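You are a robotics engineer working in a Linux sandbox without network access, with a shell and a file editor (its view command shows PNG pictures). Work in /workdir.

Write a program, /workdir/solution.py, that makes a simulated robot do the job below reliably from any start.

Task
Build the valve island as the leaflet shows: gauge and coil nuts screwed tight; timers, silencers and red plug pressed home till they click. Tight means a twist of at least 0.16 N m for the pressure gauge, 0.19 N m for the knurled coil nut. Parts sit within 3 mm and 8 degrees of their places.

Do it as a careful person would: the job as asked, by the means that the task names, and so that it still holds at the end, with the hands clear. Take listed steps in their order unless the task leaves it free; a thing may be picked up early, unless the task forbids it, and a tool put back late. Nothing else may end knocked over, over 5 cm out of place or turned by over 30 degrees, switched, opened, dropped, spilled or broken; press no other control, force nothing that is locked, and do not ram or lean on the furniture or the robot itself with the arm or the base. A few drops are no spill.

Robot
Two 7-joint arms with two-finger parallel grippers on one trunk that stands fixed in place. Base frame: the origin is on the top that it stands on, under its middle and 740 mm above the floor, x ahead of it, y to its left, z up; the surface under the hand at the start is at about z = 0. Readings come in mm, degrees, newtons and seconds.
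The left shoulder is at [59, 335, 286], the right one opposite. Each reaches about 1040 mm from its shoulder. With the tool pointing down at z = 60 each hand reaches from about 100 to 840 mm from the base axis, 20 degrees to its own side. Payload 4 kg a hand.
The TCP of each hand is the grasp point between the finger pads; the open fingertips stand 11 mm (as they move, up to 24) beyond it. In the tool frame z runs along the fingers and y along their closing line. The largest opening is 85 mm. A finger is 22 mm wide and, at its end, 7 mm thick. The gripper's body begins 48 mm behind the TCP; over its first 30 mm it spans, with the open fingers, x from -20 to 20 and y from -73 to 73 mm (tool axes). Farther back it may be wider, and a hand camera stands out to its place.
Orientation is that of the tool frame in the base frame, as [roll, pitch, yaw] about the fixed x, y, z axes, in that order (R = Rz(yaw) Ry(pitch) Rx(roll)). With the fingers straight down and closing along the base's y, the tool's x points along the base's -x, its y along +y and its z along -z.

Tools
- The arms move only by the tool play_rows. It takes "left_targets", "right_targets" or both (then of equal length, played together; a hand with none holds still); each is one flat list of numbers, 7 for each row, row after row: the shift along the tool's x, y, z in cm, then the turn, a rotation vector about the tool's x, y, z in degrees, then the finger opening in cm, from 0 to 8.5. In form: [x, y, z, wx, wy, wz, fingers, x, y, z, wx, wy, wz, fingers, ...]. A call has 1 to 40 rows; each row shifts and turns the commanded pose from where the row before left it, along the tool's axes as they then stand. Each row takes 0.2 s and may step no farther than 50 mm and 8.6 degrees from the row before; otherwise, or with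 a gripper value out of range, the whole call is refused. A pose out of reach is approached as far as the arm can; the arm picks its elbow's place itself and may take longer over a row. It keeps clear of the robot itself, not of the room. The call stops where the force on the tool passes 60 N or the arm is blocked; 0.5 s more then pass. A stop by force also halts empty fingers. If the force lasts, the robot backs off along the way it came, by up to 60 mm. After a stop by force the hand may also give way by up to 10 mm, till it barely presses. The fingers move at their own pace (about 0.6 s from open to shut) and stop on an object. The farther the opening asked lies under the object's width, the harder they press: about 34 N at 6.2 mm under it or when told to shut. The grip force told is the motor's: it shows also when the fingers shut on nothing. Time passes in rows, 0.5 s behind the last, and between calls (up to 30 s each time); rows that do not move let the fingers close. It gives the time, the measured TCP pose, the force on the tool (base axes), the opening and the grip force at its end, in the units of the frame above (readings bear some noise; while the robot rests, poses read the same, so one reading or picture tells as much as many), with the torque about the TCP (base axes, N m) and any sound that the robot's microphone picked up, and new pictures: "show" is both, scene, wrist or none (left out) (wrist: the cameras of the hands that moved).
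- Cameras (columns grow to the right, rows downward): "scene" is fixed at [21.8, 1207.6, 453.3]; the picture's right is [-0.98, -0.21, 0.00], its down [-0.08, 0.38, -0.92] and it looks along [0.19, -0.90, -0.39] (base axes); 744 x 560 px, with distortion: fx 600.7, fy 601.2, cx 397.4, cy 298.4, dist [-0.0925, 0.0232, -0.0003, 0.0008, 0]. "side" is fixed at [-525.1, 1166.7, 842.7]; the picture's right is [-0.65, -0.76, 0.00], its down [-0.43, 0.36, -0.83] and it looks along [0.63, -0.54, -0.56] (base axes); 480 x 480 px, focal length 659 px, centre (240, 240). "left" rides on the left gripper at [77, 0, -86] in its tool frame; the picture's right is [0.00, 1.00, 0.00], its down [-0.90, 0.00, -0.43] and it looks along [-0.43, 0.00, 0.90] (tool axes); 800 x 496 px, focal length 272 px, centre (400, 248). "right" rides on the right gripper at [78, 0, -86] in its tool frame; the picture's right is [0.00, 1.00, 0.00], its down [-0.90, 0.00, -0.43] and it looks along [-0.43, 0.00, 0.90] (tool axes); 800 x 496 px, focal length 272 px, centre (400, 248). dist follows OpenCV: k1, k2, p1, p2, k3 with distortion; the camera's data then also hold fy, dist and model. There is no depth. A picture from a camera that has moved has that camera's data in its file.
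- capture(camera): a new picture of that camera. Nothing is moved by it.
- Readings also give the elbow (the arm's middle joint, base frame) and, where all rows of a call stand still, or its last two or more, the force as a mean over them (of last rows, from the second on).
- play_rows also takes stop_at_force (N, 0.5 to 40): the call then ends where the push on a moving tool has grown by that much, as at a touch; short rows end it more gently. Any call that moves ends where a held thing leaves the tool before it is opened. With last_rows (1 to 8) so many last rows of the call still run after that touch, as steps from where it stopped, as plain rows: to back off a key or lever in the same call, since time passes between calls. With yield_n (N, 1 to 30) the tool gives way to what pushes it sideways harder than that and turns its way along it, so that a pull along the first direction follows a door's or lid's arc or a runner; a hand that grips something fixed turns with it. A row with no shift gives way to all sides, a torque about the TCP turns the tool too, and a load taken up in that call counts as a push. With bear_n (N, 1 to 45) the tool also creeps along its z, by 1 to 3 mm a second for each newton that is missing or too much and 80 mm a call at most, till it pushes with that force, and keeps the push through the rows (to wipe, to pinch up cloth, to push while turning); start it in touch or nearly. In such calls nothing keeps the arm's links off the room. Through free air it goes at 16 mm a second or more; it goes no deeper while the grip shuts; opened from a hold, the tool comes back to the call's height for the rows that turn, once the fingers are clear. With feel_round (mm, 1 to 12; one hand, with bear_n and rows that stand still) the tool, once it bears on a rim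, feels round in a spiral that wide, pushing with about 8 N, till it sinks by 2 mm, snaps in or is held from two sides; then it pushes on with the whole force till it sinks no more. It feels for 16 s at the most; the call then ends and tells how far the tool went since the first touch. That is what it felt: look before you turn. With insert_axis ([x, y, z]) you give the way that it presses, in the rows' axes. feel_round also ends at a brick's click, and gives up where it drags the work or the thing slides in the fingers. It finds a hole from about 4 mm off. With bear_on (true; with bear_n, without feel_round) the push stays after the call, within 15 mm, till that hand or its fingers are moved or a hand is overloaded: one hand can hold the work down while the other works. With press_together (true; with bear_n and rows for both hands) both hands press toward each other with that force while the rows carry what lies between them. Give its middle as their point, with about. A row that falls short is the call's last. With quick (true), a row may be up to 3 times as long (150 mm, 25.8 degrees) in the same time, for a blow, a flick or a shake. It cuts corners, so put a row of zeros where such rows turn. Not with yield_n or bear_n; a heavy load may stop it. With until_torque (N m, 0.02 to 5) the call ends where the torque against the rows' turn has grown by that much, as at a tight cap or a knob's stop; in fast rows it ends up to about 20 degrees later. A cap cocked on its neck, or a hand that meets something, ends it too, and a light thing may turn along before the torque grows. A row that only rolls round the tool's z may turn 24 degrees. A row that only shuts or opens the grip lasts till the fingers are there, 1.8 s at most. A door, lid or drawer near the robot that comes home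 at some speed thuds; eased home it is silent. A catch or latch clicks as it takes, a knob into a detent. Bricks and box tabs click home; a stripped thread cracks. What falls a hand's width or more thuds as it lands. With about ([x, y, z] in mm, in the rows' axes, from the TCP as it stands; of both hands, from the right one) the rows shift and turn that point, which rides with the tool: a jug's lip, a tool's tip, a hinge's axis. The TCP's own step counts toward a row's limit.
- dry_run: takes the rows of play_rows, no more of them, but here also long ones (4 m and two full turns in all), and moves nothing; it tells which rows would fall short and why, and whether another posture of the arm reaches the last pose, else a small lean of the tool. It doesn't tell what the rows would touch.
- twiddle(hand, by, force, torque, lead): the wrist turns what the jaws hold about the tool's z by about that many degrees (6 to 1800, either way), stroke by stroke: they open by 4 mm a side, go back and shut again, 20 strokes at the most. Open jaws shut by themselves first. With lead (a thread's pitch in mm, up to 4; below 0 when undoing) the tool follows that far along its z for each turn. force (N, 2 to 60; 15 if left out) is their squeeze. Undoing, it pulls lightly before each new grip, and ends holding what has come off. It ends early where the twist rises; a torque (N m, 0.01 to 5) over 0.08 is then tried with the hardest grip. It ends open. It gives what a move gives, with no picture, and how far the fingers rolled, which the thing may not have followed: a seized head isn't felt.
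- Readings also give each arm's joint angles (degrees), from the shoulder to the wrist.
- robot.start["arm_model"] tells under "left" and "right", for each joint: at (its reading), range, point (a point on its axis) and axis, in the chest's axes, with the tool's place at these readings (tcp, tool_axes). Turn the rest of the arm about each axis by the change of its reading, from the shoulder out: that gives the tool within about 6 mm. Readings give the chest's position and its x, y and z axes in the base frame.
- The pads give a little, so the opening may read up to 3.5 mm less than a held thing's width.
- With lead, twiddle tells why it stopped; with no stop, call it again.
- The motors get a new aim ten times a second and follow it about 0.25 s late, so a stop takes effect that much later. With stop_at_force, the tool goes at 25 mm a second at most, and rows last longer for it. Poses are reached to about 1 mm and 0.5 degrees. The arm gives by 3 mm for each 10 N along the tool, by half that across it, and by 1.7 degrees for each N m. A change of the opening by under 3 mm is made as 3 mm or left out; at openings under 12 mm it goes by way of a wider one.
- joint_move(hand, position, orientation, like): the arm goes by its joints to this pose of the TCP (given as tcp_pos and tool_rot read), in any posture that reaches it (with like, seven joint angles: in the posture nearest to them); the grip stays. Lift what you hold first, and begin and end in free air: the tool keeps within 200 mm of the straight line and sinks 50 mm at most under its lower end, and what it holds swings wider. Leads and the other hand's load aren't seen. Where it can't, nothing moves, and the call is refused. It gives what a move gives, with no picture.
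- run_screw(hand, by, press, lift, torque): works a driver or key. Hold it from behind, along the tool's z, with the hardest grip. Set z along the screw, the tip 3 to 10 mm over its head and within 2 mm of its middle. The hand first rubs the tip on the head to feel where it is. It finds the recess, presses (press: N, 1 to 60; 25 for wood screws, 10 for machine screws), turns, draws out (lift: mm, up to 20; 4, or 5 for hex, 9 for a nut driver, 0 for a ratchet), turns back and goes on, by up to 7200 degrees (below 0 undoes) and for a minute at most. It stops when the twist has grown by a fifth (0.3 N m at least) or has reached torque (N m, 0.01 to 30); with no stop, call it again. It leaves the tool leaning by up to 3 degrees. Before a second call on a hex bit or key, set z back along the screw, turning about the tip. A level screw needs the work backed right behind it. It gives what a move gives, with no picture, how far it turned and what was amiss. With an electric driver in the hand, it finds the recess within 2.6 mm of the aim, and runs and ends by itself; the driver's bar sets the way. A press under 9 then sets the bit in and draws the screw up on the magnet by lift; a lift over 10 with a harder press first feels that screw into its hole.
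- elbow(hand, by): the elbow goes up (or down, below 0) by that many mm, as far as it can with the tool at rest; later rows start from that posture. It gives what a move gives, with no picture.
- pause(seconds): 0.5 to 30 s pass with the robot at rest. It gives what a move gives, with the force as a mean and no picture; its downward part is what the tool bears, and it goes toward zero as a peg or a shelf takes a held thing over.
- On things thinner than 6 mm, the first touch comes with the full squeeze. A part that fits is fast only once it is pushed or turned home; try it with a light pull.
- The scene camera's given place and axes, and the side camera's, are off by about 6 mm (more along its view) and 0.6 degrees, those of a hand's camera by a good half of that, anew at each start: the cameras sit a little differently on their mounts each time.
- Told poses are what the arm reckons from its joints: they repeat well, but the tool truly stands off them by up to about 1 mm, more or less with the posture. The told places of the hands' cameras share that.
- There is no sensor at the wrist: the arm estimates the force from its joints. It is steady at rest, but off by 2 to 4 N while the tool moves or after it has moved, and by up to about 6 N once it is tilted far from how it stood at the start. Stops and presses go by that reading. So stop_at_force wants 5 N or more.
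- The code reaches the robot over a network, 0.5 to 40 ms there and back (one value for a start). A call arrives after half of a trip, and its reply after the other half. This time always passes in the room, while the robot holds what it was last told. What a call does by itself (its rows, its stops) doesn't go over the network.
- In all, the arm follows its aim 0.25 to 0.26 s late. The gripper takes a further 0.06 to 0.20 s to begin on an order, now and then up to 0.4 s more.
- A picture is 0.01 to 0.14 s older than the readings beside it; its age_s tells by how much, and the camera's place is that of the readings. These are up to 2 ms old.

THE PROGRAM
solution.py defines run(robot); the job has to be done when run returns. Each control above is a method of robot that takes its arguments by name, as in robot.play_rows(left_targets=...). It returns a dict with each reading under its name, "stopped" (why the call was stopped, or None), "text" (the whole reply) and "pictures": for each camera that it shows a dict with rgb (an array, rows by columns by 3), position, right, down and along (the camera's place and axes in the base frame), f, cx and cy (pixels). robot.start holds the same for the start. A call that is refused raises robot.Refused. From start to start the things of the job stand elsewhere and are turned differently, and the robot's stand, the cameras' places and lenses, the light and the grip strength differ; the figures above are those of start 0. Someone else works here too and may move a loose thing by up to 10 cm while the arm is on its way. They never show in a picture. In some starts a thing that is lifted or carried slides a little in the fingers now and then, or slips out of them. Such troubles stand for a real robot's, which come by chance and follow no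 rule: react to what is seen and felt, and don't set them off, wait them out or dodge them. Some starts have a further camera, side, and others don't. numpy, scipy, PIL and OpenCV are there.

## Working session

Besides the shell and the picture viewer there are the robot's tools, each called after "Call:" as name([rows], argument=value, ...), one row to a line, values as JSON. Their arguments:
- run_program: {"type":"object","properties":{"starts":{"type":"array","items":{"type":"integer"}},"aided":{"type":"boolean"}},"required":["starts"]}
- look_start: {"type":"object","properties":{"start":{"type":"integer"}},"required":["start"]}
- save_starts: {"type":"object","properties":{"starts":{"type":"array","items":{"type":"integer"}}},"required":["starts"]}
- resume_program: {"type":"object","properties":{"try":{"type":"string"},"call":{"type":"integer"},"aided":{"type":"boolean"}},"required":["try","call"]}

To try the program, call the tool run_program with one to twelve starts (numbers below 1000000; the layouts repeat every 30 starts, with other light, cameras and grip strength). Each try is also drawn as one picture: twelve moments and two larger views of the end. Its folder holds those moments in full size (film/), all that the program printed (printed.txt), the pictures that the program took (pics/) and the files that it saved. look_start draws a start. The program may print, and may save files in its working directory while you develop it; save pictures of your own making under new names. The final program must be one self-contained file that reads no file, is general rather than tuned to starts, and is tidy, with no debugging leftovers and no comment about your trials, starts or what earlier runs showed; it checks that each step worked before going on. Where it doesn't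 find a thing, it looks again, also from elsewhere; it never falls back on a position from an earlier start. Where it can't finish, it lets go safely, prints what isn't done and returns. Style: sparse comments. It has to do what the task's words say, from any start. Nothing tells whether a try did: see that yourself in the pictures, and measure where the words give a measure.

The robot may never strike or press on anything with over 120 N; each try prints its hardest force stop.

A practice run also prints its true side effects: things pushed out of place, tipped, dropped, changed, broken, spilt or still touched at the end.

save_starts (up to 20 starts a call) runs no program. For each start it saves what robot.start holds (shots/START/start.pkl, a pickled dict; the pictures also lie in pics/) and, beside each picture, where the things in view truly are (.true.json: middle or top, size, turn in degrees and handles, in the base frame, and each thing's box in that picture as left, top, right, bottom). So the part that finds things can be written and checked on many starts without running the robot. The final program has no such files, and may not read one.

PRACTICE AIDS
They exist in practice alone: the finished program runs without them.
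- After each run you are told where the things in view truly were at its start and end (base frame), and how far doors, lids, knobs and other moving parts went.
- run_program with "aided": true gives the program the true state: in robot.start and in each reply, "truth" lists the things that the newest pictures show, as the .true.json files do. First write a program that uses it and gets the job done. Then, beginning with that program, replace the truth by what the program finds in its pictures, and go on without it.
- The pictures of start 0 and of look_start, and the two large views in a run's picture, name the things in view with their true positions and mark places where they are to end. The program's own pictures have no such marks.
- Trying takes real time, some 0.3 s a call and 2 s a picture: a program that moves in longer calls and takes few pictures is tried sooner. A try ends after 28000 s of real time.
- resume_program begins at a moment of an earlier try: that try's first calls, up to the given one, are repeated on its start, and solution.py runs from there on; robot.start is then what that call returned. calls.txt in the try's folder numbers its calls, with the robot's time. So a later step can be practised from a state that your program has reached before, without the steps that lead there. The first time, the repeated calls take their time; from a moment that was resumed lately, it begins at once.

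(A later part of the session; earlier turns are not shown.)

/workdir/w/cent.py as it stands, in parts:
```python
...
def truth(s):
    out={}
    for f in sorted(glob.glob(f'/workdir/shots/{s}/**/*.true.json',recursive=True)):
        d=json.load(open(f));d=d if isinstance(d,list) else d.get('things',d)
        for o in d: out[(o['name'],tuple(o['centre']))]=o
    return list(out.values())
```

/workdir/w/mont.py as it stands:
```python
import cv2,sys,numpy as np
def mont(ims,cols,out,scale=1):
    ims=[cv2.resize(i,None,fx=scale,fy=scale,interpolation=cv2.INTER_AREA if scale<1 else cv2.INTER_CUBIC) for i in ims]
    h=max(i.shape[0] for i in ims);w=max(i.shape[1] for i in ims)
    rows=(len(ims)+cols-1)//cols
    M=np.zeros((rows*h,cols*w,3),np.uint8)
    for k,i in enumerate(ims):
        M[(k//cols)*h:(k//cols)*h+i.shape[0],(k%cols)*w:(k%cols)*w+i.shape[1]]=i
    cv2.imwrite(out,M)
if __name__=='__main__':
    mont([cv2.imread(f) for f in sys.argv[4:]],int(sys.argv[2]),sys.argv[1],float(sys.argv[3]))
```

```bash
cd /workdir && cat lib1.py && cat w/load.py && cat w/t_det.py && cat w/cent.py
```

```text
import pickle
class Arm:
    def __init__(s,robot,hand):
        s.robot=robot;s.hand=hand;s.last=robot.start;s.opening=85.
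        m=robot.start['arm_model'][hand];P=np.array(m['point'])
        s.shoulder=np.array([P[0,0],P[0,1],robot.start['chest position'][2]])
        s.L=(420.8,314.3,309.5);s.sign=1 if hand=='left' else -1
        s.aim=s.pose
    @property
    def pose(s): return frame(Rotation.from_euler('xyz',s.last[s.hand+'_tool_rot'],degrees=True).as_matrix(),s.last[s.hand+'_tcp_pos'])
    def ik(s,T):
        L1,L2,L3=s.L
        v=T[...,:3,3]-L3*T[...,:3,2]-s.shoulder
        d=np.linalg.norm(v,axis=-1)
        q4=np.arccos(np.clip((d*d-L1*L1-L2*L2)/(2*L1*L2),-1,1))
        q1=np.degrees(np.arctan2(v[...,1],v[...,0]))
        q2=np.degrees(np.arctan2(np.hypot(v[...,0],v[...,1]),v[...,2])-np.arctan2(L2*np.sin(q4),L1+L2*np.cos(q4)))
        q4=np.degrees(q4)
        M=np.swapaxes(rot(Z,q1)@rot(Y,q2+q4),-1,-2)@T[...,:3,:3]@rot(Z,180)
        return np.stack([q1,q2,q4,*np.degrees([np.arctan2(M[...,1,2],M[...,0,2]),np.arccos(np.clip(M[...,2,2],-1,1)),np.arctan2(M[...,2,1],-M[...,2,0])])],-1)
    def fk(s,q):
        L1,L2,L3=s.L
        A=rot(Z,q[...,0])@rot(Y,q[...,1]);B=A@rot(Y,q[...,2]);R=B@rot(Z,q[...,3])@rot(Y,q[...,4])@rot(Z,q[...,5]+180)
        return frame(R,s.shoulder+L1*A[...,2]+L2*B[...,2]+L3*R[...,2])
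    def rows(s,poses,start=None):
        out=[];A=s.aim if start is None else start
        for B in poses:
            D=inv(A)@B;A=B
            out+= [*(D[:3,3]/10),*rotvec(D[:3,:3]),s.opening/10]
        return [float(x) for x in out]
    def play(s,poses,**k):
        for i in range(0,len(poses),40):
            s.last=s.robot.play_rows(**{s.hand+'_targets':s.rows(poses[i:i+40])},**k)
            s.aim=poses[i:i+40][-1]
            if s.last['stopped'] or np.linalg.norm(s.aim[:3,3]-s.pose[:3,3])>4: s.aim=s.pose;break
        return s.last
    def go(s,T,step=45,turn=8,**k): return s.play(line(s.aim,T,step,turn),**k)
    def swing(s,T,mul=1,**k):
        qa,qb=s.ik(s.aim),s.ik(T)
        f=s.fk(qa+np.linspace(0,1,121)[:,None]*(qb-qa))
        c=np.maximum(np.linalg.norm(np.diff(f[:,:3,3],axis=0),axis=1)/45,np.linalg.norm(rotvec(np.swapaxes(f[:-1,:3,:3],1,2)@f[1:,:3,:3]),axis=1)/8).cumsum()/mul
        n=int(np.ceil(c[-1]))
        u=np.interp(np.arange(1,n+1)/n*c[-1],np.r_[0,c],np.linspace(0,1,121))
        return s.play(list(s.fk(qa+u[:,None]*(qb-qa))),**k)
    def still(s,n=1,grip=None,**k):
        if grip is not None: s.opening=grip
        return s.play([s.aim]*n,**k)
    def show(s,tag=''):
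        l=s.last;h=s.hand;E=s.pose[:3,3]-s.aim[:3,3]
        print(tag,'t',l['t'],'p',l[h+'_tcp_pos'],'err',E.round(1).tolist(),rotvec(s.pose[:3,:3]@s.aim[:3,:3].T).round(1).tolist(),'F',l[h+'_force'],'T',l[h+'_wrist_torque'],'w',l[h+'_grip_width'],'q',np.round(l[h+'_joint angles']).astype(int).tolist(),l['stopped'] or '')
    def snap(s,name):
        r=s.robot.capture(camera=s.hand);pic=r['pictures'][s.hand]
        pickle.dump({'pic':pic,'tool':s.pose,'hand':s.hand,'width':s.last[s.hand+'_grip_width'],'truth':r.get('truth')},open(name+'.pkl','wb'))
        return pic
    def view(s,target,az,tilt,dist):
        """camera looks at target from azimuth az (where the camera stands), tool leaning by tilt"""
        R=rot(Z,az+180)@rot(Y,tilt)@DOWN
        d=R@unit(np.array([-.2,0,1.]))
        return frame(R,np.array(target,float)-dist*d-R@[77,0,-86])
import sys,glob,pickle,time
sys.path.insert(0,'/workdir/w')
from mont import mont
VERBOSE=0
def fmt(a):
    import numpy as np
    if isinstance(a,np.ndarray) and a.shape==(4,4): return '<%s z%s x%s>'%(a[:3,3].round(1).tolist(),a[:3,2].round(2).tolist(),a[:3,0].round(2).tolist())
    if isinstance(a,np.ndarray): return str(a.astype(float).round(2).tolist())
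    if isinstance(a,float): return '%.2f'%a
    return str(a)
def note(*a,quiet=False):
    if VERBOSE>quiet: print(*map(fmt,a))
for f in sorted(glob.glob('/workdir/src/*.py')): exec(compile(open(f).read(),f,'exec'))
exec(open('/workdir/w/cent.py').read())
np.set_printoptions(suppress=True,precision=2,linewidth=160)
def draw(v,things,scale=1,gamma=.8,crop=None,col=(255,0,255)):
    im=cv2.resize((255*(v.image[...,::-1].clip(0,255)/255.)**gamma).astype(np.uint8),None,fx=scale,fy=scale,interpolation=cv2.INTER_CUBIC)
    for t in things:
        P=apply(t.pose,t.body.edges(apply(inv(t.pose),v.eye))[0]);P=P[v.sees(P,[o for o in things if o is not t])]
        for p in (v.project(P)+.5)*scale-.5: cv2.circle(im,tuple(int(a) for a in np.round(p)),1 if scale>3.5 else 0,col,-1)
    if crop: im=cv2.getRectSubPix(im,crop,tuple(np.round(v.project(things[0].middle)*scale)+.5))
    return im
def oldviews(files):
    cam=None;V=[]
    for f in files:
        d=pickle.load(open('/workdir/runs/'+f+'.pkl','rb'));tool=d['tool'] if 'tool' in d else frame(d['R'],d['p'])
        cam=cam or Camera(d['pic'],tool);V.append(View(cam,tool,d.get('width',85),d['pic']['rgb']))
    return cam,V
exec(open('/workdir/w/load.py').read())
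NAME={'pressure gauge':GAUGE,'black solenoid coil':COIL,'knurled coil nut':NUT,'yellow cycle timer':TIMER,'bronze silencer':SILENCER,'red blanking plug':PLUG}
ims=[]
for st in [int(a) for a in sys.argv[2:]]:
    VERBOSE=0
    cam,V=oldviews([f'006_start{st}/v{i}' for i in range(8)])
    B=[find_manifold(v) for v in V];print(st,[None if b is None else (b[:2,3]-CENT[st]).round(0).tolist() for b in B])
    base=[b for b in B if b is not None][0];m0=cam.mount;t=time.time()
    fixed=[Thing(TRUNK,frame())]
    base=calibrate(cam,V[2:8],base,fixed,(10,10,.6,.05,.05,2))
    D=inv(m0)@cam.mount;print(' base',base[:3,3]-[*CENT[st],0],np.degrees(base[1,0]).round(2),'mount',D[:3,3],rotvec(D[:3,:3]),time.time()-t)
    things=fixed+[Thing(MANIFOLD,base),Thing(RACK,base)]
    cells=apply(base,lifted(grid(np.arange(*BENCH[0],3),np.arange(*BENCH[1],3)),0))
    v=V[0];seen=v.sees(cells[::17],things);cam.white=np.median(v.image[v.pixels(cells[::17][seen])],0);print(' white',cam.white)
    for th in things[1:]:
        inside=th.body.distance(apply(inv(base),cells)+5*Z)<0;cells[inside,2]=th.body.bulk[0,6]
    shape=len(np.arange(*BENCH[0],3)),-1
    use=[V[i] for i in (0,2,3,4,5,6,7)];t=time.time()
    vis=[v.sees(cells+10*Z,things).reshape(shape) for v in use];print(' vis',time.time()-t)
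    VERBOSE=int(sys.argv[1]);T=truth(st);parts=[]
    for k in ORDER:
        t=time.time();F=find_parts(k,len(k.seats),use,things,cells.reshape(*shape,3),vis)
        for p,s in F:
            things.append(p);parts.append(p)
            o=min([o for o in T if NAME.get(o['name']) is k],key=lambda o:length(p.middle-o['centre']))
            print('  ',k.name,'%.2f'%s,p.middle-o['centre'],'z',p.pose[:3,2],'yaw',round(np.degrees(np.arctan2(p.pose[1,0],p.pose[0,0]))),o['yaw'],o['tilt'])
            for i,v in enumerate(use):
                near=(length(cells-p.middle*[1,1,0])<150).reshape(shape);vis[i][near]&=~p.hides(cells.reshape(*shape,3)[near]+10*Z,v.eye,2)
        print('  ',k.name,len(F),'of',len(k.seats),'%.1fs'%(time.time()-t))
    L=V[0].likeness.astype(float)
    ims+=[draw(V[0],parts),(255*np.dstack([L[0],L[3]*.9+L[4]*.5,L[5]+L[4]]).clip(0,1)).astype(np.uint8)]
mont([i[:400,100:] for i in ims],2,'/workdir/w/a.png')
CENT={}
for ss,c in (((0,12,15),(210,515)),((2,7,9,10,11,14,16,18,20,21,24,26,29),(260,565)),((27,),(160,565)),((4,6,13,17,28),(210,215)),((3,5,8,19,25),(260,165)),((1,22,),(260,215)),((23,),(260,165))):
    for s in ss: CENT[s]=c
import json,glob
def truth(s):
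    out={}
    for f in sorted(glob.glob(f'/workdir/shots/{s}/**/*.true.json',recursive=True)):
        d=json.load(open(f));d=d if isinstance(d,list) else d.get('things',d)
        for o in d: out[(o['name'],tuple(o['centre']))]=o
    return list(out.values())
```

View /workdir/start0/pics/000_scene.png

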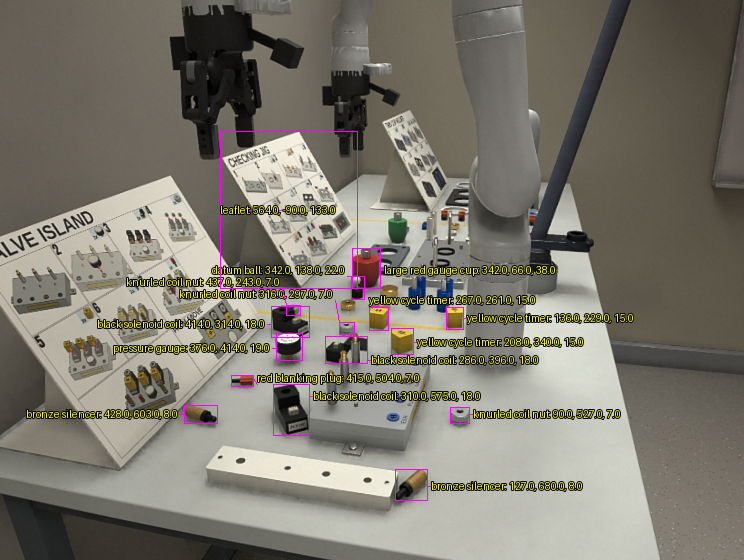

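```bash
cd /workdir && ls runs runs/011_start2 shots/0 shots/0/pics && cat solution.py | tail -70 && python -c "
exec(open('w/cent.py').read())
for o in truth(21): print(o)
"
```

```text
runs:
003_start0
004_start0
005_start0
006_start1
006_start12
006_start2
006_start21
006_start27
006_start28
007_start2
008_start2
009_start2
010_start2
011_start2

runs/011_start2:
calls.txt
film
film.png
log.txt
pics
printed.txt
sil_after.pkl
sil_at.pkl
sil_down.pkl
sil_held.pkl
sil_hover.pkl
solution.py
timer_after.pkl
timer_down.pkl
timer_hover.pkl

shots/0:
pics
start.pkl

shots/0/pics:
000_left.json
000_left.png
000_left.true.json
000_right.json
000_right.png
000_right.true.json
000_scene.json
000_scene.png
000_scene.true.json
000_side.json
000_side.png
000_side.true.json
        f=s.fk(qa+np.linspace(0,1,121)[:,None]*(qb-qa))
        c=np.maximum(np.linalg.norm(np.diff(f[:,:3,3],axis=0),axis=1)/45,np.linalg.norm(rotvec(np.swapaxes(f[:-1,:3,:3],1,2)@f[1:,:3,:3]),axis=1)/8).cumsum()/mul
        n=int(np.ceil(c[-1]))
        u=np.interp(np.arange(1,n+1)/n*c[-1],np.r_[0,c],np.linspace(0,1,121))
        return s.play(list(s.fk(qa+u[:,None]*(qb-qa))),**k)
    def still(s,n=1,grip=None,**k):
        if grip is not None: s.opening=grip
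        return s.play([s.aim]*n,**k)
    def show(s,tag=''):
        l=s.last;h=s.hand;E=s.pose[:3,3]-s.aim[:3,3]
        print(tag,'t',l['t'],'p',l[h+'_tcp_pos'],'err',E.round(1).tolist(),rotvec(s.pose[:3,:3]@s.aim[:3,:3].T).round(1).tolist(),'F',l[h+'_force'],'T',l[h+'_wrist_torque'],'w',l[h+'_grip_width'],'q',np.round(l[h+'_joint angles']).astype(int).tolist(),l['stopped'] or '')
    def snap(s,name):
        r=s.robot.capture(camera=s.hand);pic=r['pictures'][s.hand]
        pickle.dump({'pic':pic,'tool':s.pose,'hand':s.hand,'width':s.last[s.hand+'_grip_width'],'truth':r.get('truth')},open(name+'.pkl','wb'))
        return pic
    def view(s,target,az,tilt,dist):
        """camera looks at target from azimuth az (where the camera stands), tool leaning by tilt"""
        R=rot(Z,az+180)@rot(Y,tilt)@DOWN
        d=R@unit(np.array([-.2,0,1.]))
        return frame(R,np.array(target,float)-dist*d-R@[77,0,-86])
LOG=open('log.txt','w')
def log(*a): print(*a,file=LOG,flush=True)
class A2(Arm):
    def __init__(s,robot,hand='left'):
        s.robot=robot;s.hand=hand;s.last=robot.start;s.opening=85.
        s.shoulder=np.array([60,330 if hand=='left' else -330,285.8]);s.L=(420.8,314.3,309.5);s.sign=1 if hand=='left' else -1
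        s.aim=s.pose
    def show(s,tag=''):
        l=s.last;h=s.hand;E=s.pose[:3,3]-s.aim[:3,3]
        extra=[x for x in l['text'].split('\n') if not x.startswith(('left','right','chest','t:','truth'))]
        log(tag,'t',l['t'],'p',l[h+'_tcp_pos'],'yaw',l[h+'_tool_rot'][2],'F',l[h+'_force'],'T',l[h+'_wrist_torque'],'w',l[h+'_grip_width'],'q7',l[h+'_joint angles'][6],extra or '')
    def settle(s,T,tol=.35):
        for i in range(3):
            e=T[:3,3]-s.pose[:3,3]
            if np.linalg.norm(e[:2])<tol: break
            s.go(shifted(s.aim,e*[1,1,0]))
    def top(s,p,a7,tilt=0):
        az=np.degrees(np.arctan2(p[1]-s.shoulder[1],p[0]-s.shoulder[0]))
        return frame(rot(Z,az+180-a7)@DOWN,p)
    def up(s,z=170): s.go(shifted(s.aim,[0,0,z-s.aim[2,3]]))
    def call(s,name,**k):
        s.last=getattr(s.robot,name)(hand=s.hand,**k);s.aim=s.pose;s.show(name+str(k))
    def pick(s,T,op):
        s.opening=op;s.swing(shifted(T,[0,0,170-T[2,3]]));s.go(shifted(T,[0,0,25]));s.go(T,step=10);s.still(1,grip=0);s.show('grip');s.up()
def down(az,p): return frame(rot(Z,az+180)@DOWN,p)
def slant(alpha,h,up=18.3,side=1):
    # part frame: z tip->head, x up when lying
    c,s=np.cos(np.radians(alpha)),np.sin(np.radians(alpha))
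    z=-(Z*c+X*s);x=side*(X*c-Z*s)
    return frame(np.column_stack([x,np.cross(z,x),z]),Z*h+X*up)
def lying(c,yaw,L): 
    z=rot(Z,yaw)@X
    return frame(np.column_stack([Z,np.cross(z,Z),z]),np.array(c)-z*L/2)
def push(a,d,name,f=30):
    for i in range(d):
        a.go(shifted(a.aim,[0,0,-2]),step=1,stop_at_force=f);a.show(name+' %.1f'%a.aim[2,3])
        if a.last['left_force'][2]>f or a.last['stopped']: break
def run(robot):
    a=A2(robot);a.opening=36;a.still(1);a.up(180)
    G=down(0,[0,0,30])
    a.pick(frame(rot(Z,85),[385,541,0])@G,45)
    P=frame(p=[270,509,52])@G
    a.swing(shifted(P,[0,0,80]));a.go(shifted(P,[0,0,12]),step=20);a.settle(shifted(P,[0,0,12]));a.show('hover');a.snap('timer_hover')
    push(a,12,'timer');a.snap('timer_down');a.still(1,grip=36);a.show('open');a.up(200);a.snap('timer_after')
    for name,T,G,port,az in (('sil',lying([412,447,7.8],33,50),slant(45,44,18.5),[217,638,33.3],180),):
        a.opening=32;Q=T@G;log(a.ik(Q))
        a.swing(shifted(Q,[0,0,170]));a.go(shifted(Q,[0,0,25]));a.go(Q,step=10);a.show('at');a.snap(name+'_at');a.still(1,grip=0);a.show('grip');a.up(220);a.snap(name+'_held')
        P=frame(rot(Z,az),port)@G;log(a.ik(P))
        a.swing(shifted(P,[0,0,130]));a.show('over');a.go(shifted(P,[0,0,4]),step=20);a.settle(shifted(P,[0,0,4]));a.show('hover');a.snap(name+'_hover')
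        push(a,15,name);a.snap(name+'_down');a.still(1,grip=28);a.show('open');a.up(200);a.snap(name+'_after')
{'name': 'black solenoid coil', 'centre': [424.0, 648.0, 18.0], 'size': [30.0, 62.0, 36.0], 'yaw': 151.0, 'tilt': 0, 'foot_top_z': [0.0, 36.0], 'box': [104, 296, 138, 327]}
{'name': 'black solenoid coil', 'centre': [52.0, 677.0, 18.0], 'size': [30.0, 62.0, 36.0], 'yaw': 2.0, 'tilt': 0, 'foot_top_z': [0.0, 36.0], 'box': [248, 396, 281, 435]}
{'name': 'black solenoid coil', 'centre': [357.0, 536.0, 18.0], 'size': [30.0, 62.0, 36.0], 'yaw': 141.0, 'tilt': 0, 'foot_top_z': [0.0, 36.0], 'box': [166, 280, 198, 307]}
{'name': 'bronze silencer', 'centre': [243.0, 812.0, 8.0], 'size': [16.0, 16.0, 50.0], 'yaw': -21.0, 'tilt': 90, 'foot_top_z': [0.0, 16.0], 'box': [121, 401, 138, 425]}
{'name': 'bronze silencer', 'centre': [326.0, 405.0, 8.0], 'size': [16.0, 16.0, 50.0], 'yaw': -3.0, 'tilt': 90, 'foot_top_z': [0.0, 16.0], 'box': [221, 261, 242, 275]}
{'name': 'red blanking plug', 'centre': [273.0, 678.0, 11.0], 'size': [14.0, 14.0, 32.0], 'yaw': 13.0, 'tilt': 105, 'foot_top_z': [0.0, 22.0], 'box': [159, 353, 176, 361]}
{'name': 'pressure gauge', 'centre': [447.0, 563.0, 19.0], 'size': [40.0, 40.0, 37.0], 'yaw': -110.0, 'tilt': 0, 'foot_top_z': [0.0, 37.0], 'box': [131, 270, 151, 291]}
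{'name': 'knurled coil nut', 'centre': [200.0, 418.0, 7.0], 'size': [25.0, 25.0, 14.0], 'yaw': -64.0, 'tilt': 0, 'foot_top_z': [0.0, 14.0], 'box': [271, 290, 283, 301]}
{'name': 'yellow cycle timer', 'centre': [97.0, 523.0, 15.0], 'size': [27.0, 27.0, 30.0], 'yaw': 167.0, 'tilt': 0, 'foot_top_z': [0.0, 30.0], 'box': [281, 334, 301, 359]}
{'name': 'knurled coil nut', 'centre': [221.0, 302.0, 7.0], 'size': [25.0, 25.0, 14.0], 'yaw': -91.0, 'tilt': 0, 'foot_top_z': [0.0, 14.0], 'box': [292, 257, 304, 267]}
{'name': 'yellow cycle timer', 'centre': [434.0, 450.0, 15.0], 'size': [27.0, 27.0, 30.0], 'yaw': 46.0, 'tilt': 0, 'foot_top_z': [0.0, 30.0], 'box': [174, 248, 188, 268]}
{'name': 'knurled coil nut', 'centre': [282.0, 417.0, 7.0], 'size': [25.0, 25.0, 14.0], 'yaw': -179.0, 'tilt': 0, 'foot_top_z': [0.0, 14.0], 'box': [239, 274, 251, 285]}
{'name': 'yellow cycle timer', 'centre': [426.0, 312.0, 15.0], 'size': [27.0, 27.0, 30.0], 'yaw': 83.0, 'tilt': 0, 'foot_top_z': [0.0, 30.0], 'box': [213, 218, 229, 238]}
{'name': 'leaflet', 'centre': [598.0, 548.0, 133.0], 'size': [420.0, 193.0, 265.0], 'yaw': -92.0, 'tilt': 0, 'foot_top_z': [0.0, 265.0], 'box': [0, 114, 190, 332]}
{'name': 'large red gauge cup', 'centre': [392.0, 116.0, 38.0], 'size': [58.0, 58.0, 76.0], 'yaw': -90.0, 'tilt': 0, 'foot_top_z': [0.0, 76.0], 'box': [269, 171, 293, 203]}
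{'name': 'leaflet', 'centre': [614.0, -40.0, 133.0], 'size': [420.0, 193.0, 265.0], 'yaw': -90.0, 'tilt': 0, 'foot_top_z': [0.0, 265.0], 'box': [170, 39, 313, 191]}
```

```bash
cd /workdir && tail -22 runs/007_start2/solution.py | cut -c1-220; cut -c1-200 runs/007_start2/printed.txt | tail -32; echo ------; cut -c1-190 runs/010_start2/log.txt | tail -22; echo -----; cut -c1-170 runs/011_start2/log.txt | tail -32
```

```text
            e=T[:3,3]-s.pose[:3,3]
            if np.linalg.norm(e[:2])<tol: break
            s.go(shifted(s.aim,e*[1,1,0]))
    def top(s,p,a7,tilt=0):
        az=np.degrees(np.arctan2(p[1]-s.shoulder[1],p[0]-s.shoulder[0]))
        return frame(rot(Z,az+180-a7)@DOWN,p)
    def up(s,z=170): s.go(shifted(s.aim,[0,0,z-s.aim[2,3]]))
    def call(s,name,**k):
        s.last=getattr(s.robot,name)(hand=s.hand,**k);s.aim=s.pose;s.show(name+str(k))
    def pick(s,T,op):
        s.opening=op;s.swing(shifted(T,[0,0,170-T[2,3]]));s.go(shifted(T,[0,0,25]));s.go(T,step=10);s.still(1,grip=0);s.show('grip');s.up()
def run(robot):
    a=A2(robot)
    a.pick(a.top([143,611,44],-60),60)
    P=a.top([217,545,44+33.7+3],-60)
    a.swing(shifted(P,[0,0,90]));a.go(P,step=20);a.settle(P);a.show('hover');a.snap('hover')
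    a.go(shifted(a.aim,[0,0,-14]),step=1.5,stop_at_force=6);a.show('touch');a.snap('touch')
    a.still(2);a.show('still')
    for i in range(8):
        a.call('twiddle',by=360,lead=1.0,torque=0.2)
        if 'tight' in a.last['text'] or a.last['stopped']: break
    a.snap('end')
------
grip t 231.0 p [301.9, 508.9, 94.5] yaw 156.7 F [-0.7, 2.4, 0.6] T [-0.43, -0.2, 0.09] w 24.0 q7 -56.8 
roll 240 {'until_torque': 0.35} t 234.2 p [302.3, 508.3, 93.4] yaw -83.6 F [0.7, -0.4, 1.0] T [-0.58, 0.02, -0.08] w 24.0 q7 50.6 
still t 235.2 p [302.3, 508.3, 93.4] yaw -83.7 F [0.8, 0.0, 1.2] T [-0.58, 0.02, -0.04] w 24.0 q7 50.7 
roll -240.0 {} t 239.4 p [302.1, 508.6, 94.0] yaw 156.6 F [1.0, 0.6, -1.2] T [-0.23, 0.03, 0.16] w 34.1 q7 -56.8 
grip t 240.6 p [301.8, 509.2, 92.9] yaw 156.6 F [-0.2, 3.0, -0.9] T [-0.32, -0.21, 0.18] w 24.0 q7 -56.5 
roll 240 {'until_torque': 0.35} t 243.8 p [301.9, 509.0, 92.4] yaw -83.9 F [2.3, 0.3, 0.9] T [-0.3, 0.17, -0.05] w 24.0 q7 50.6 
still t 244.7 p [301.9, 509.0, 92.4] yaw -83.7 F [2.8, 1.6, 0.9] T [-0.47, 0.25, -0.04] w 24.0 q7 50.5 
   nut [([302.0, 509.0, 75.0], 112.0)]
roll -240.0 {} t 248.8 p [303.0, 509.4, 92.7] yaw 156.7 F [-1.6, 1.7, 0.7] T [-0.41, -0.24, 0.06] w 34.1 q7 -56.6 
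grip t 249.9 p [301.7, 509.3, 92.5] yaw 156.6 F [-0.7, 2.9, 1.3] T [-0.55, -0.21, -0.03] w 24.0 q7 -56.2 
roll 240 {'until_torque': 0.35} t 251.1 p [301.8, 509.7, 92.1] yaw 124.7 F [-1.2, 3.0, 2.7] T [-0.63, -0.13, -0.11] w 24.0 q7 -41.5 ['stopped in row 3 (left hand): the torque grew by the amo
still t 252.0 p [301.8, 509.8, 92.1] yaw 125.0 F [-1.3, 3.8, 2.4] T [-0.51, -0.12, -0.01] w 24.0 q7 -41.7 
   nut [([302.0, 509.0, 75.0], 79.0)]
roll 4 {} t 252.8 p [301.9, 509.7, 92.1] yaw 122.0 F [0.3, 2.6, 0.3] T [-0.42, -0.1, 0.39] w 24.4 q7 -39.4 
roll 4 {} t 253.5 p [301.6, 510.0, 92.2] yaw 117.7 F [-0.1, 3.2, 3.4] T [-0.54, -0.01, 0.34] w 24.4 q7 -36.1 
roll 4 {} t 254.4 p [301.5, 510.4, 92.1] yaw 113.7 F [-1.1, 3.5, 2.6] T [-0.23, -0.01, 0.35] w 24.9 q7 -33.1 
roll 4 {} t 255.2 p [301.8, 509.8, 92.1] yaw 109.6 F [-3.4, 2.3, 13.0] T [-0.4, -0.1, 0.26] w 24.9 q7 -30.2 
roll 4 {} t 255.9 p [302.0, 509.6, 92.1] yaw 105.5 F [-1.0, 2.2, 3.9] T [-0.56, -0.01, 0.24] w 24.9 q7 -27.2 
roll 4 {} t 256.6 p [302.0, 509.5, 92.1] yaw 101.5 F [-0.7, 2.3, 1.3] T [-0.37, -0.3, 0.34] w 24.9 q7 -24.2 
roll 4 {} t 257.4 p [302.0, 509.7, 92.1] yaw 97.5 F [-2.3, 2.5, 2.7] T [-0.33, 0.02, 0.07] w 24.4 q7 -21.1 
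roll 4 {} t 258.1 p [302.0, 510.1, 92.1] yaw 93.7 F [1.6, 5.2, -4.7] T [-0.32, -0.35, 0.1] w 24.4 q7 -18.0 
   nut [([302.0, 509.0, 75.0], 77.0)]
-----
timer 92.0 t 269.8 p [270.8, 508.9, 92.1] yaw -0.2 F [-1.8, 2.9, 0.3] T [-0.49, -0.47, 0.27] w 27.3 q7 65.3 
timer 90.0 t 270.8 p [269.3, 508.2, 89.8] yaw -0.2 F [-2.9, 1.9, 2.1] T [-0.27, -0.11, 0.05] w 27.3 q7 65.7 
timer 88.0 t 271.7 p [269.5, 508.3, 89.3] yaw -0.2 F [-3.7, 0.9, 4.3] T [-0.15, 0.02, 0.02] w 27.3 q7 65.8 
timer 86.0 t 272.6 p [269.2, 508.4, 87.9] yaw -0.6 F [-4.1, 0.5, 7.7] T [-0.11, 0.03, 0.06] w 27.3 q7 66.8 
timer 84.0 t 273.6 p [269.2, 508.4, 87.4] yaw -0.6 F [-4.5, -0.1, 11.0] T [-0.15, -0.13, 0.06] w 27.3 q7 67.0 
timer 86.1 t 274.5 p [269.0, 508.5, 86.1] yaw -0.6 F [-4.5, -0.4, 14.7] T [-0.16, -0.15, 0.02] w 27.3 q7 67.4 
timer 84.1 t 275.4 p [269.0, 508.5, 83.5] yaw -0.7 F [-4.7, -0.1, 12.5] T [-0.18, -0.17, 0.06] w 27.3 q7 67.8 
timer 82.1 t 276.4 p [269.1, 508.4, 81.8] yaw -0.6 F [-5.9, 0.9, 14.5] T [-0.24, -0.29, 0.16] w 27.3 q7 68.3 ['heard: snap']
timer 80.1 t 277.3 p [269.0, 508.5, 81.7] yaw -0.6 F [-6.8, 0.2, 21.3] T [-0.29, -0.34, 0.16] w 27.3 q7 68.6 
timer 78.1 t 278.2 p [269.0, 508.5, 81.7] yaw -0.6 F [-7.5, -0.6, 27.4] T [-0.31, -0.31, 0.15] w 27.3 q7 68.7 
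timer 81.6 t 279.2 p [269.0, 508.5, 81.6] yaw -0.6 F [-7.8, -1.5, 33.1] T [-0.3, -0.32, 0.21] w 27.3 q7 68.7 
open t 280.6 p [268.9, 508.4, 81.6] yaw -0.5 F [-1.6, 1.6, 2.4] T [-0.26, -0.37, 0.12] w 36.1 q7 68.6 
[ 24.08739203  64.66378518  69.94552521  -6.28940547  90.0424356
 173.66768048]
at t 288.6 p [426.6, 457.9, 24.4] yaw -146.7 F [-2.3, 2.1, 0.7] T [-0.14, -0.12, 0.44] w 31.9 q7 164.6 
grip t 289.7 p [426.9, 457.7, 24.9] yaw -146.8 F [-1.4, 1.6, 4.0] T [-0.25, -0.45, 0.49] w 15.6 q7 164.7 
[104.62117403  40.24380327 131.25668078 -67.66921824  47.70412364
 -11.14816352]
over t 299.6 p [199.2, 638.3, 207.3] yaw 179.9 F [-0.3, 0.6, 1.9] T [-0.27, 0.37, 0.03] w 15.6 q7 -23.9 
hover t 303.7 p [197.9, 638.2, 81.7] yaw 179.9 F [-2.7, 0.9, 1.9] T [-0.57, 0.18, 0.01] w 15.6 q7 -0.4 
sil 79.3 t 304.7 p [198.2, 638.6, 80.2] yaw 179.9 F [-1.8, -0.6, 2.2] T [-0.32, 0.22, 0.11] w 15.6 q7 -0.3 
sil 77.3 t 305.6 p [198.0, 638.3, 78.0] yaw 179.9 F [0.3, 1.7, 1.9] T [-0.54, 0.43, -0.12] w 15.6 q7 0.1 
sil 75.3 t 306.6 p [197.9, 638.3, 78.0] yaw 179.9 F [-0.3, 1.0, 6.6] T [-0.57, 0.38, -0.12] w 15.6 q7 0.3 
sil 77.9 t 307.5 p [197.8, 638.3, 77.9] yaw 179.8 F [-0.8, 0.4, 11.6] T [-0.61, 0.34, -0.13] w 15.6 q7 0.5 
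sil 75.9 t 308.4 p [197.8, 638.4, 77.8] yaw 179.8 F [-1.0, 0.0, 16.3] T [-0.62, 0.29, -0.14] w 15.6 q7 0.7 
sil 73.9 t 309.4 p [198.1, 638.5, 77.7] yaw 179.7 F [-0.8, -0.1, 18.2] T [-0.59, 0.22, -0.18] w 15.6 q7 0.9 
sil 77.1 t 310.3 p [199.2, 638.5, 77.1] yaw 179.6 F [0.2, -0.2, 22.6] T [-0.48, 0.02, -0.13] w 15.6 q7 1.3 
sil 75.1 t 311.2 p [200.3, 638.5, 75.8] yaw 179.4 F [0.7, 1.2, 23.1] T [-0.55, -0.25, -0.15] w 15.6 q7 1.8 
sil 73.1 t 312.2 p [200.1, 638.6, 74.4] yaw 179.4 F [2.2, -0.3, 27.0] T [-0.68, -0.07, -0.18] w 15.6 q7 2.1 
sil 71.1 t 313.1 p [200.0, 638.6, 74.2] yaw 179.5 F [1.8, -0.7, 29.2] T [-0.68, -0.08, -0.15] w 15.6 q7 2.3 
sil 69.1 t 314.0 p [201.2, 638.5, 72.4] yaw 179.5 F [2.8, -1.8, 30.7] T [-0.51, -0.05, -0.03] w 15.6 q7 2.7 
open t 315.8 p [201.3, 638.3, 71.5] yaw 179.5 F [0.4, 1.5, 2.7] T [-0.43, 0.42, -0.1] w 28.4 q7 2.8 
```

```bash
cd /workdir && ls runs/007_start2 runs/008_start2; cut -c1-330 runs/007_start2/log.txt | tail -14; echo; cut -c1-250 runs/008_start2/log.txt | tail -22
```

```text
runs/007_start2:
calls.txt
end.pkl
film
film.png
hover.pkl
log.txt
pics
printed.txt
solution.py
touch.pkl

runs/008_start2:
calls.txt
film
film.png
log.txt
printed.txt
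solution.py
grip t 6.2 p [142.3, 610.7, 44.3] yaw 133.5 F [-0.8, 2.0, 2.7] T [-0.23, -0.4, 0.13] w 39.6 q7 -53.7 
hover t 13.7 p [217.3, 545.8, 80.8] yaw 114.0 F [-1.3, 2.3, -0.1] T [-0.42, -0.39, 0.09] w 39.6 q7 -61.2 
touch t 15.9 p [217.0, 545.4, 73.2] yaw 114.0 F [-0.8, 3.0, 2.3] T [-0.29, -0.29, 0.15] w 39.6 q7 -61.0 ["stopped in row 8 (left hand): the force on the tool changed by as much as was asked; the commanded pose now lies on the row's line, as far along as the tool got"]
still t 16.9 p [217.0, 545.4, 73.2] yaw 114.0 F [-0.7, 3.1, 2.2] T [-0.29, -0.28, 0.14] w 39.6 q7 -61.1 
twiddle{'by': 360, 'lead': 1.0, 'torque': 0.2} t 39.5 p [217.2, 545.1, 72.4] yaw -66.1 F [-1.4, 2.2, 0.6] T [-0.38, -0.28, 0.02] w 58.3 q7 76.5 ['fingers rolled: 360.0', 'strokes: 3']
twiddle{'by': 360, 'lead': 1.0, 'torque': 0.2} t 72.2 p [217.3, 545.1, 71.7] yaw -66.2 F [1.6, 2.3, -0.1] T [-0.36, 0.09, 0.25] w 58.3 q7 82.3 ['fingers rolled: 360.0', 'strokes: 4']
twiddle{'by': 360, 'lead': 1.0, 'torque': 0.2} t 113.2 p [217.6, 545.1, 70.7] yaw 2.2 F [-1.8, 1.3, 0.9] T [-0.34, -0.22, 0.02] w 58.3 q7 38.1 ['fingers rolled: 327.0', 'strokes: 5', 'stopped: the twist at the wrist rose to the torque asked for']

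roll 5 {} t 104.1 p [216.9, 544.8, 71.0] yaw 25.4 F [-0.9, 3.1, 0.3] T [-0.47, -0.21, 0.15] w 39.6 q7 11.8 
    yaw err [-0.3  0.2 -0.1]
roll 5 {} t 104.8 p [217.0, 544.8, 71.0] yaw 20.4 F [0.0, 2.5, 0.8] T [-0.39, 0.05, 0.04] w 39.6 q7 15.0 
    yaw err [-0.2 -0.1 -0.1]
roll 5 {} t 105.5 p [217.0, 544.8, 71.0] yaw 15.2 F [-0.8, 2.1, -0.3] T [-0.21, -0.18, 0.07] w 39.6 q7 18.6 
    yaw err [-0.2 -0.   0.1]
roll 5 {} t 106.3 p [217.0, 544.8, 71.0] yaw 10.4 F [-0.8, 0.5, 1.8] T [-0.01, -0.16, 0.12] w 39.6 q7 22.1 
    yaw err [-0.2 -0.  -0.1]
roll 5 {} t 107.0 p [217.0, 544.9, 71.0] yaw 5.3 F [-2.1, 1.9, 0.4] T [-0.29, -0.3, 0.0] w 39.6 q7 25.6 
    yaw err [-0.2  0.  -0. ]
roll 5 {} t 107.7 p [217.0, 544.9, 71.0] yaw 0.5 F [-0.8, 1.0, 0.7] T [-0.2, 0.02, -0.05] w 39.6 q7 28.9 
    yaw err [-0.2  0.1 -0.2]
roll 5 {} t 108.5 p [217.0, 544.9, 70.9] yaw -4.3 F [-2.1, 0.8, 3.0] T [-0.16, -0.27, 0.13] w 39.6 q7 32.3 
    yaw err [-0.2  0.1 -0.4]
roll 5 {} t 109.2 p [217.0, 544.9, 70.9] yaw -9.6 F [0.8, 0.7, 0.5] T [-0.38, 0.0, 0.31] w 39.6 q7 36.1 
    yaw err [-0.2  0.1 -0.1]
roll 5 {} t 109.9 p [217.0, 544.9, 70.9] yaw -14.4 F [-2.2, 2.6, 0.6] T [-0.29, -0.35, 0.4] w 39.6 q7 39.3 
    yaw err [-0.2  0.1 -0.3]
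roll 5 {} t 110.7 p [217.0, 544.9, 70.9] yaw -19.0 F [-0.5, 1.2, 0.9] T [-0.34, -0.3, 0.39] w 39.6 q7 42.6 
    yaw err [-0.2  0.1 -0.7]
roll 5 {} t 111.4 p [217.0, 544.9, 70.9] yaw -24.2 F [-1.0, 1.5, 0.9] T [-0.34, -0.08, 0.33] w 39.6 q7 46.3 
    yaw err [-0.2  0.1 -0.5]
```

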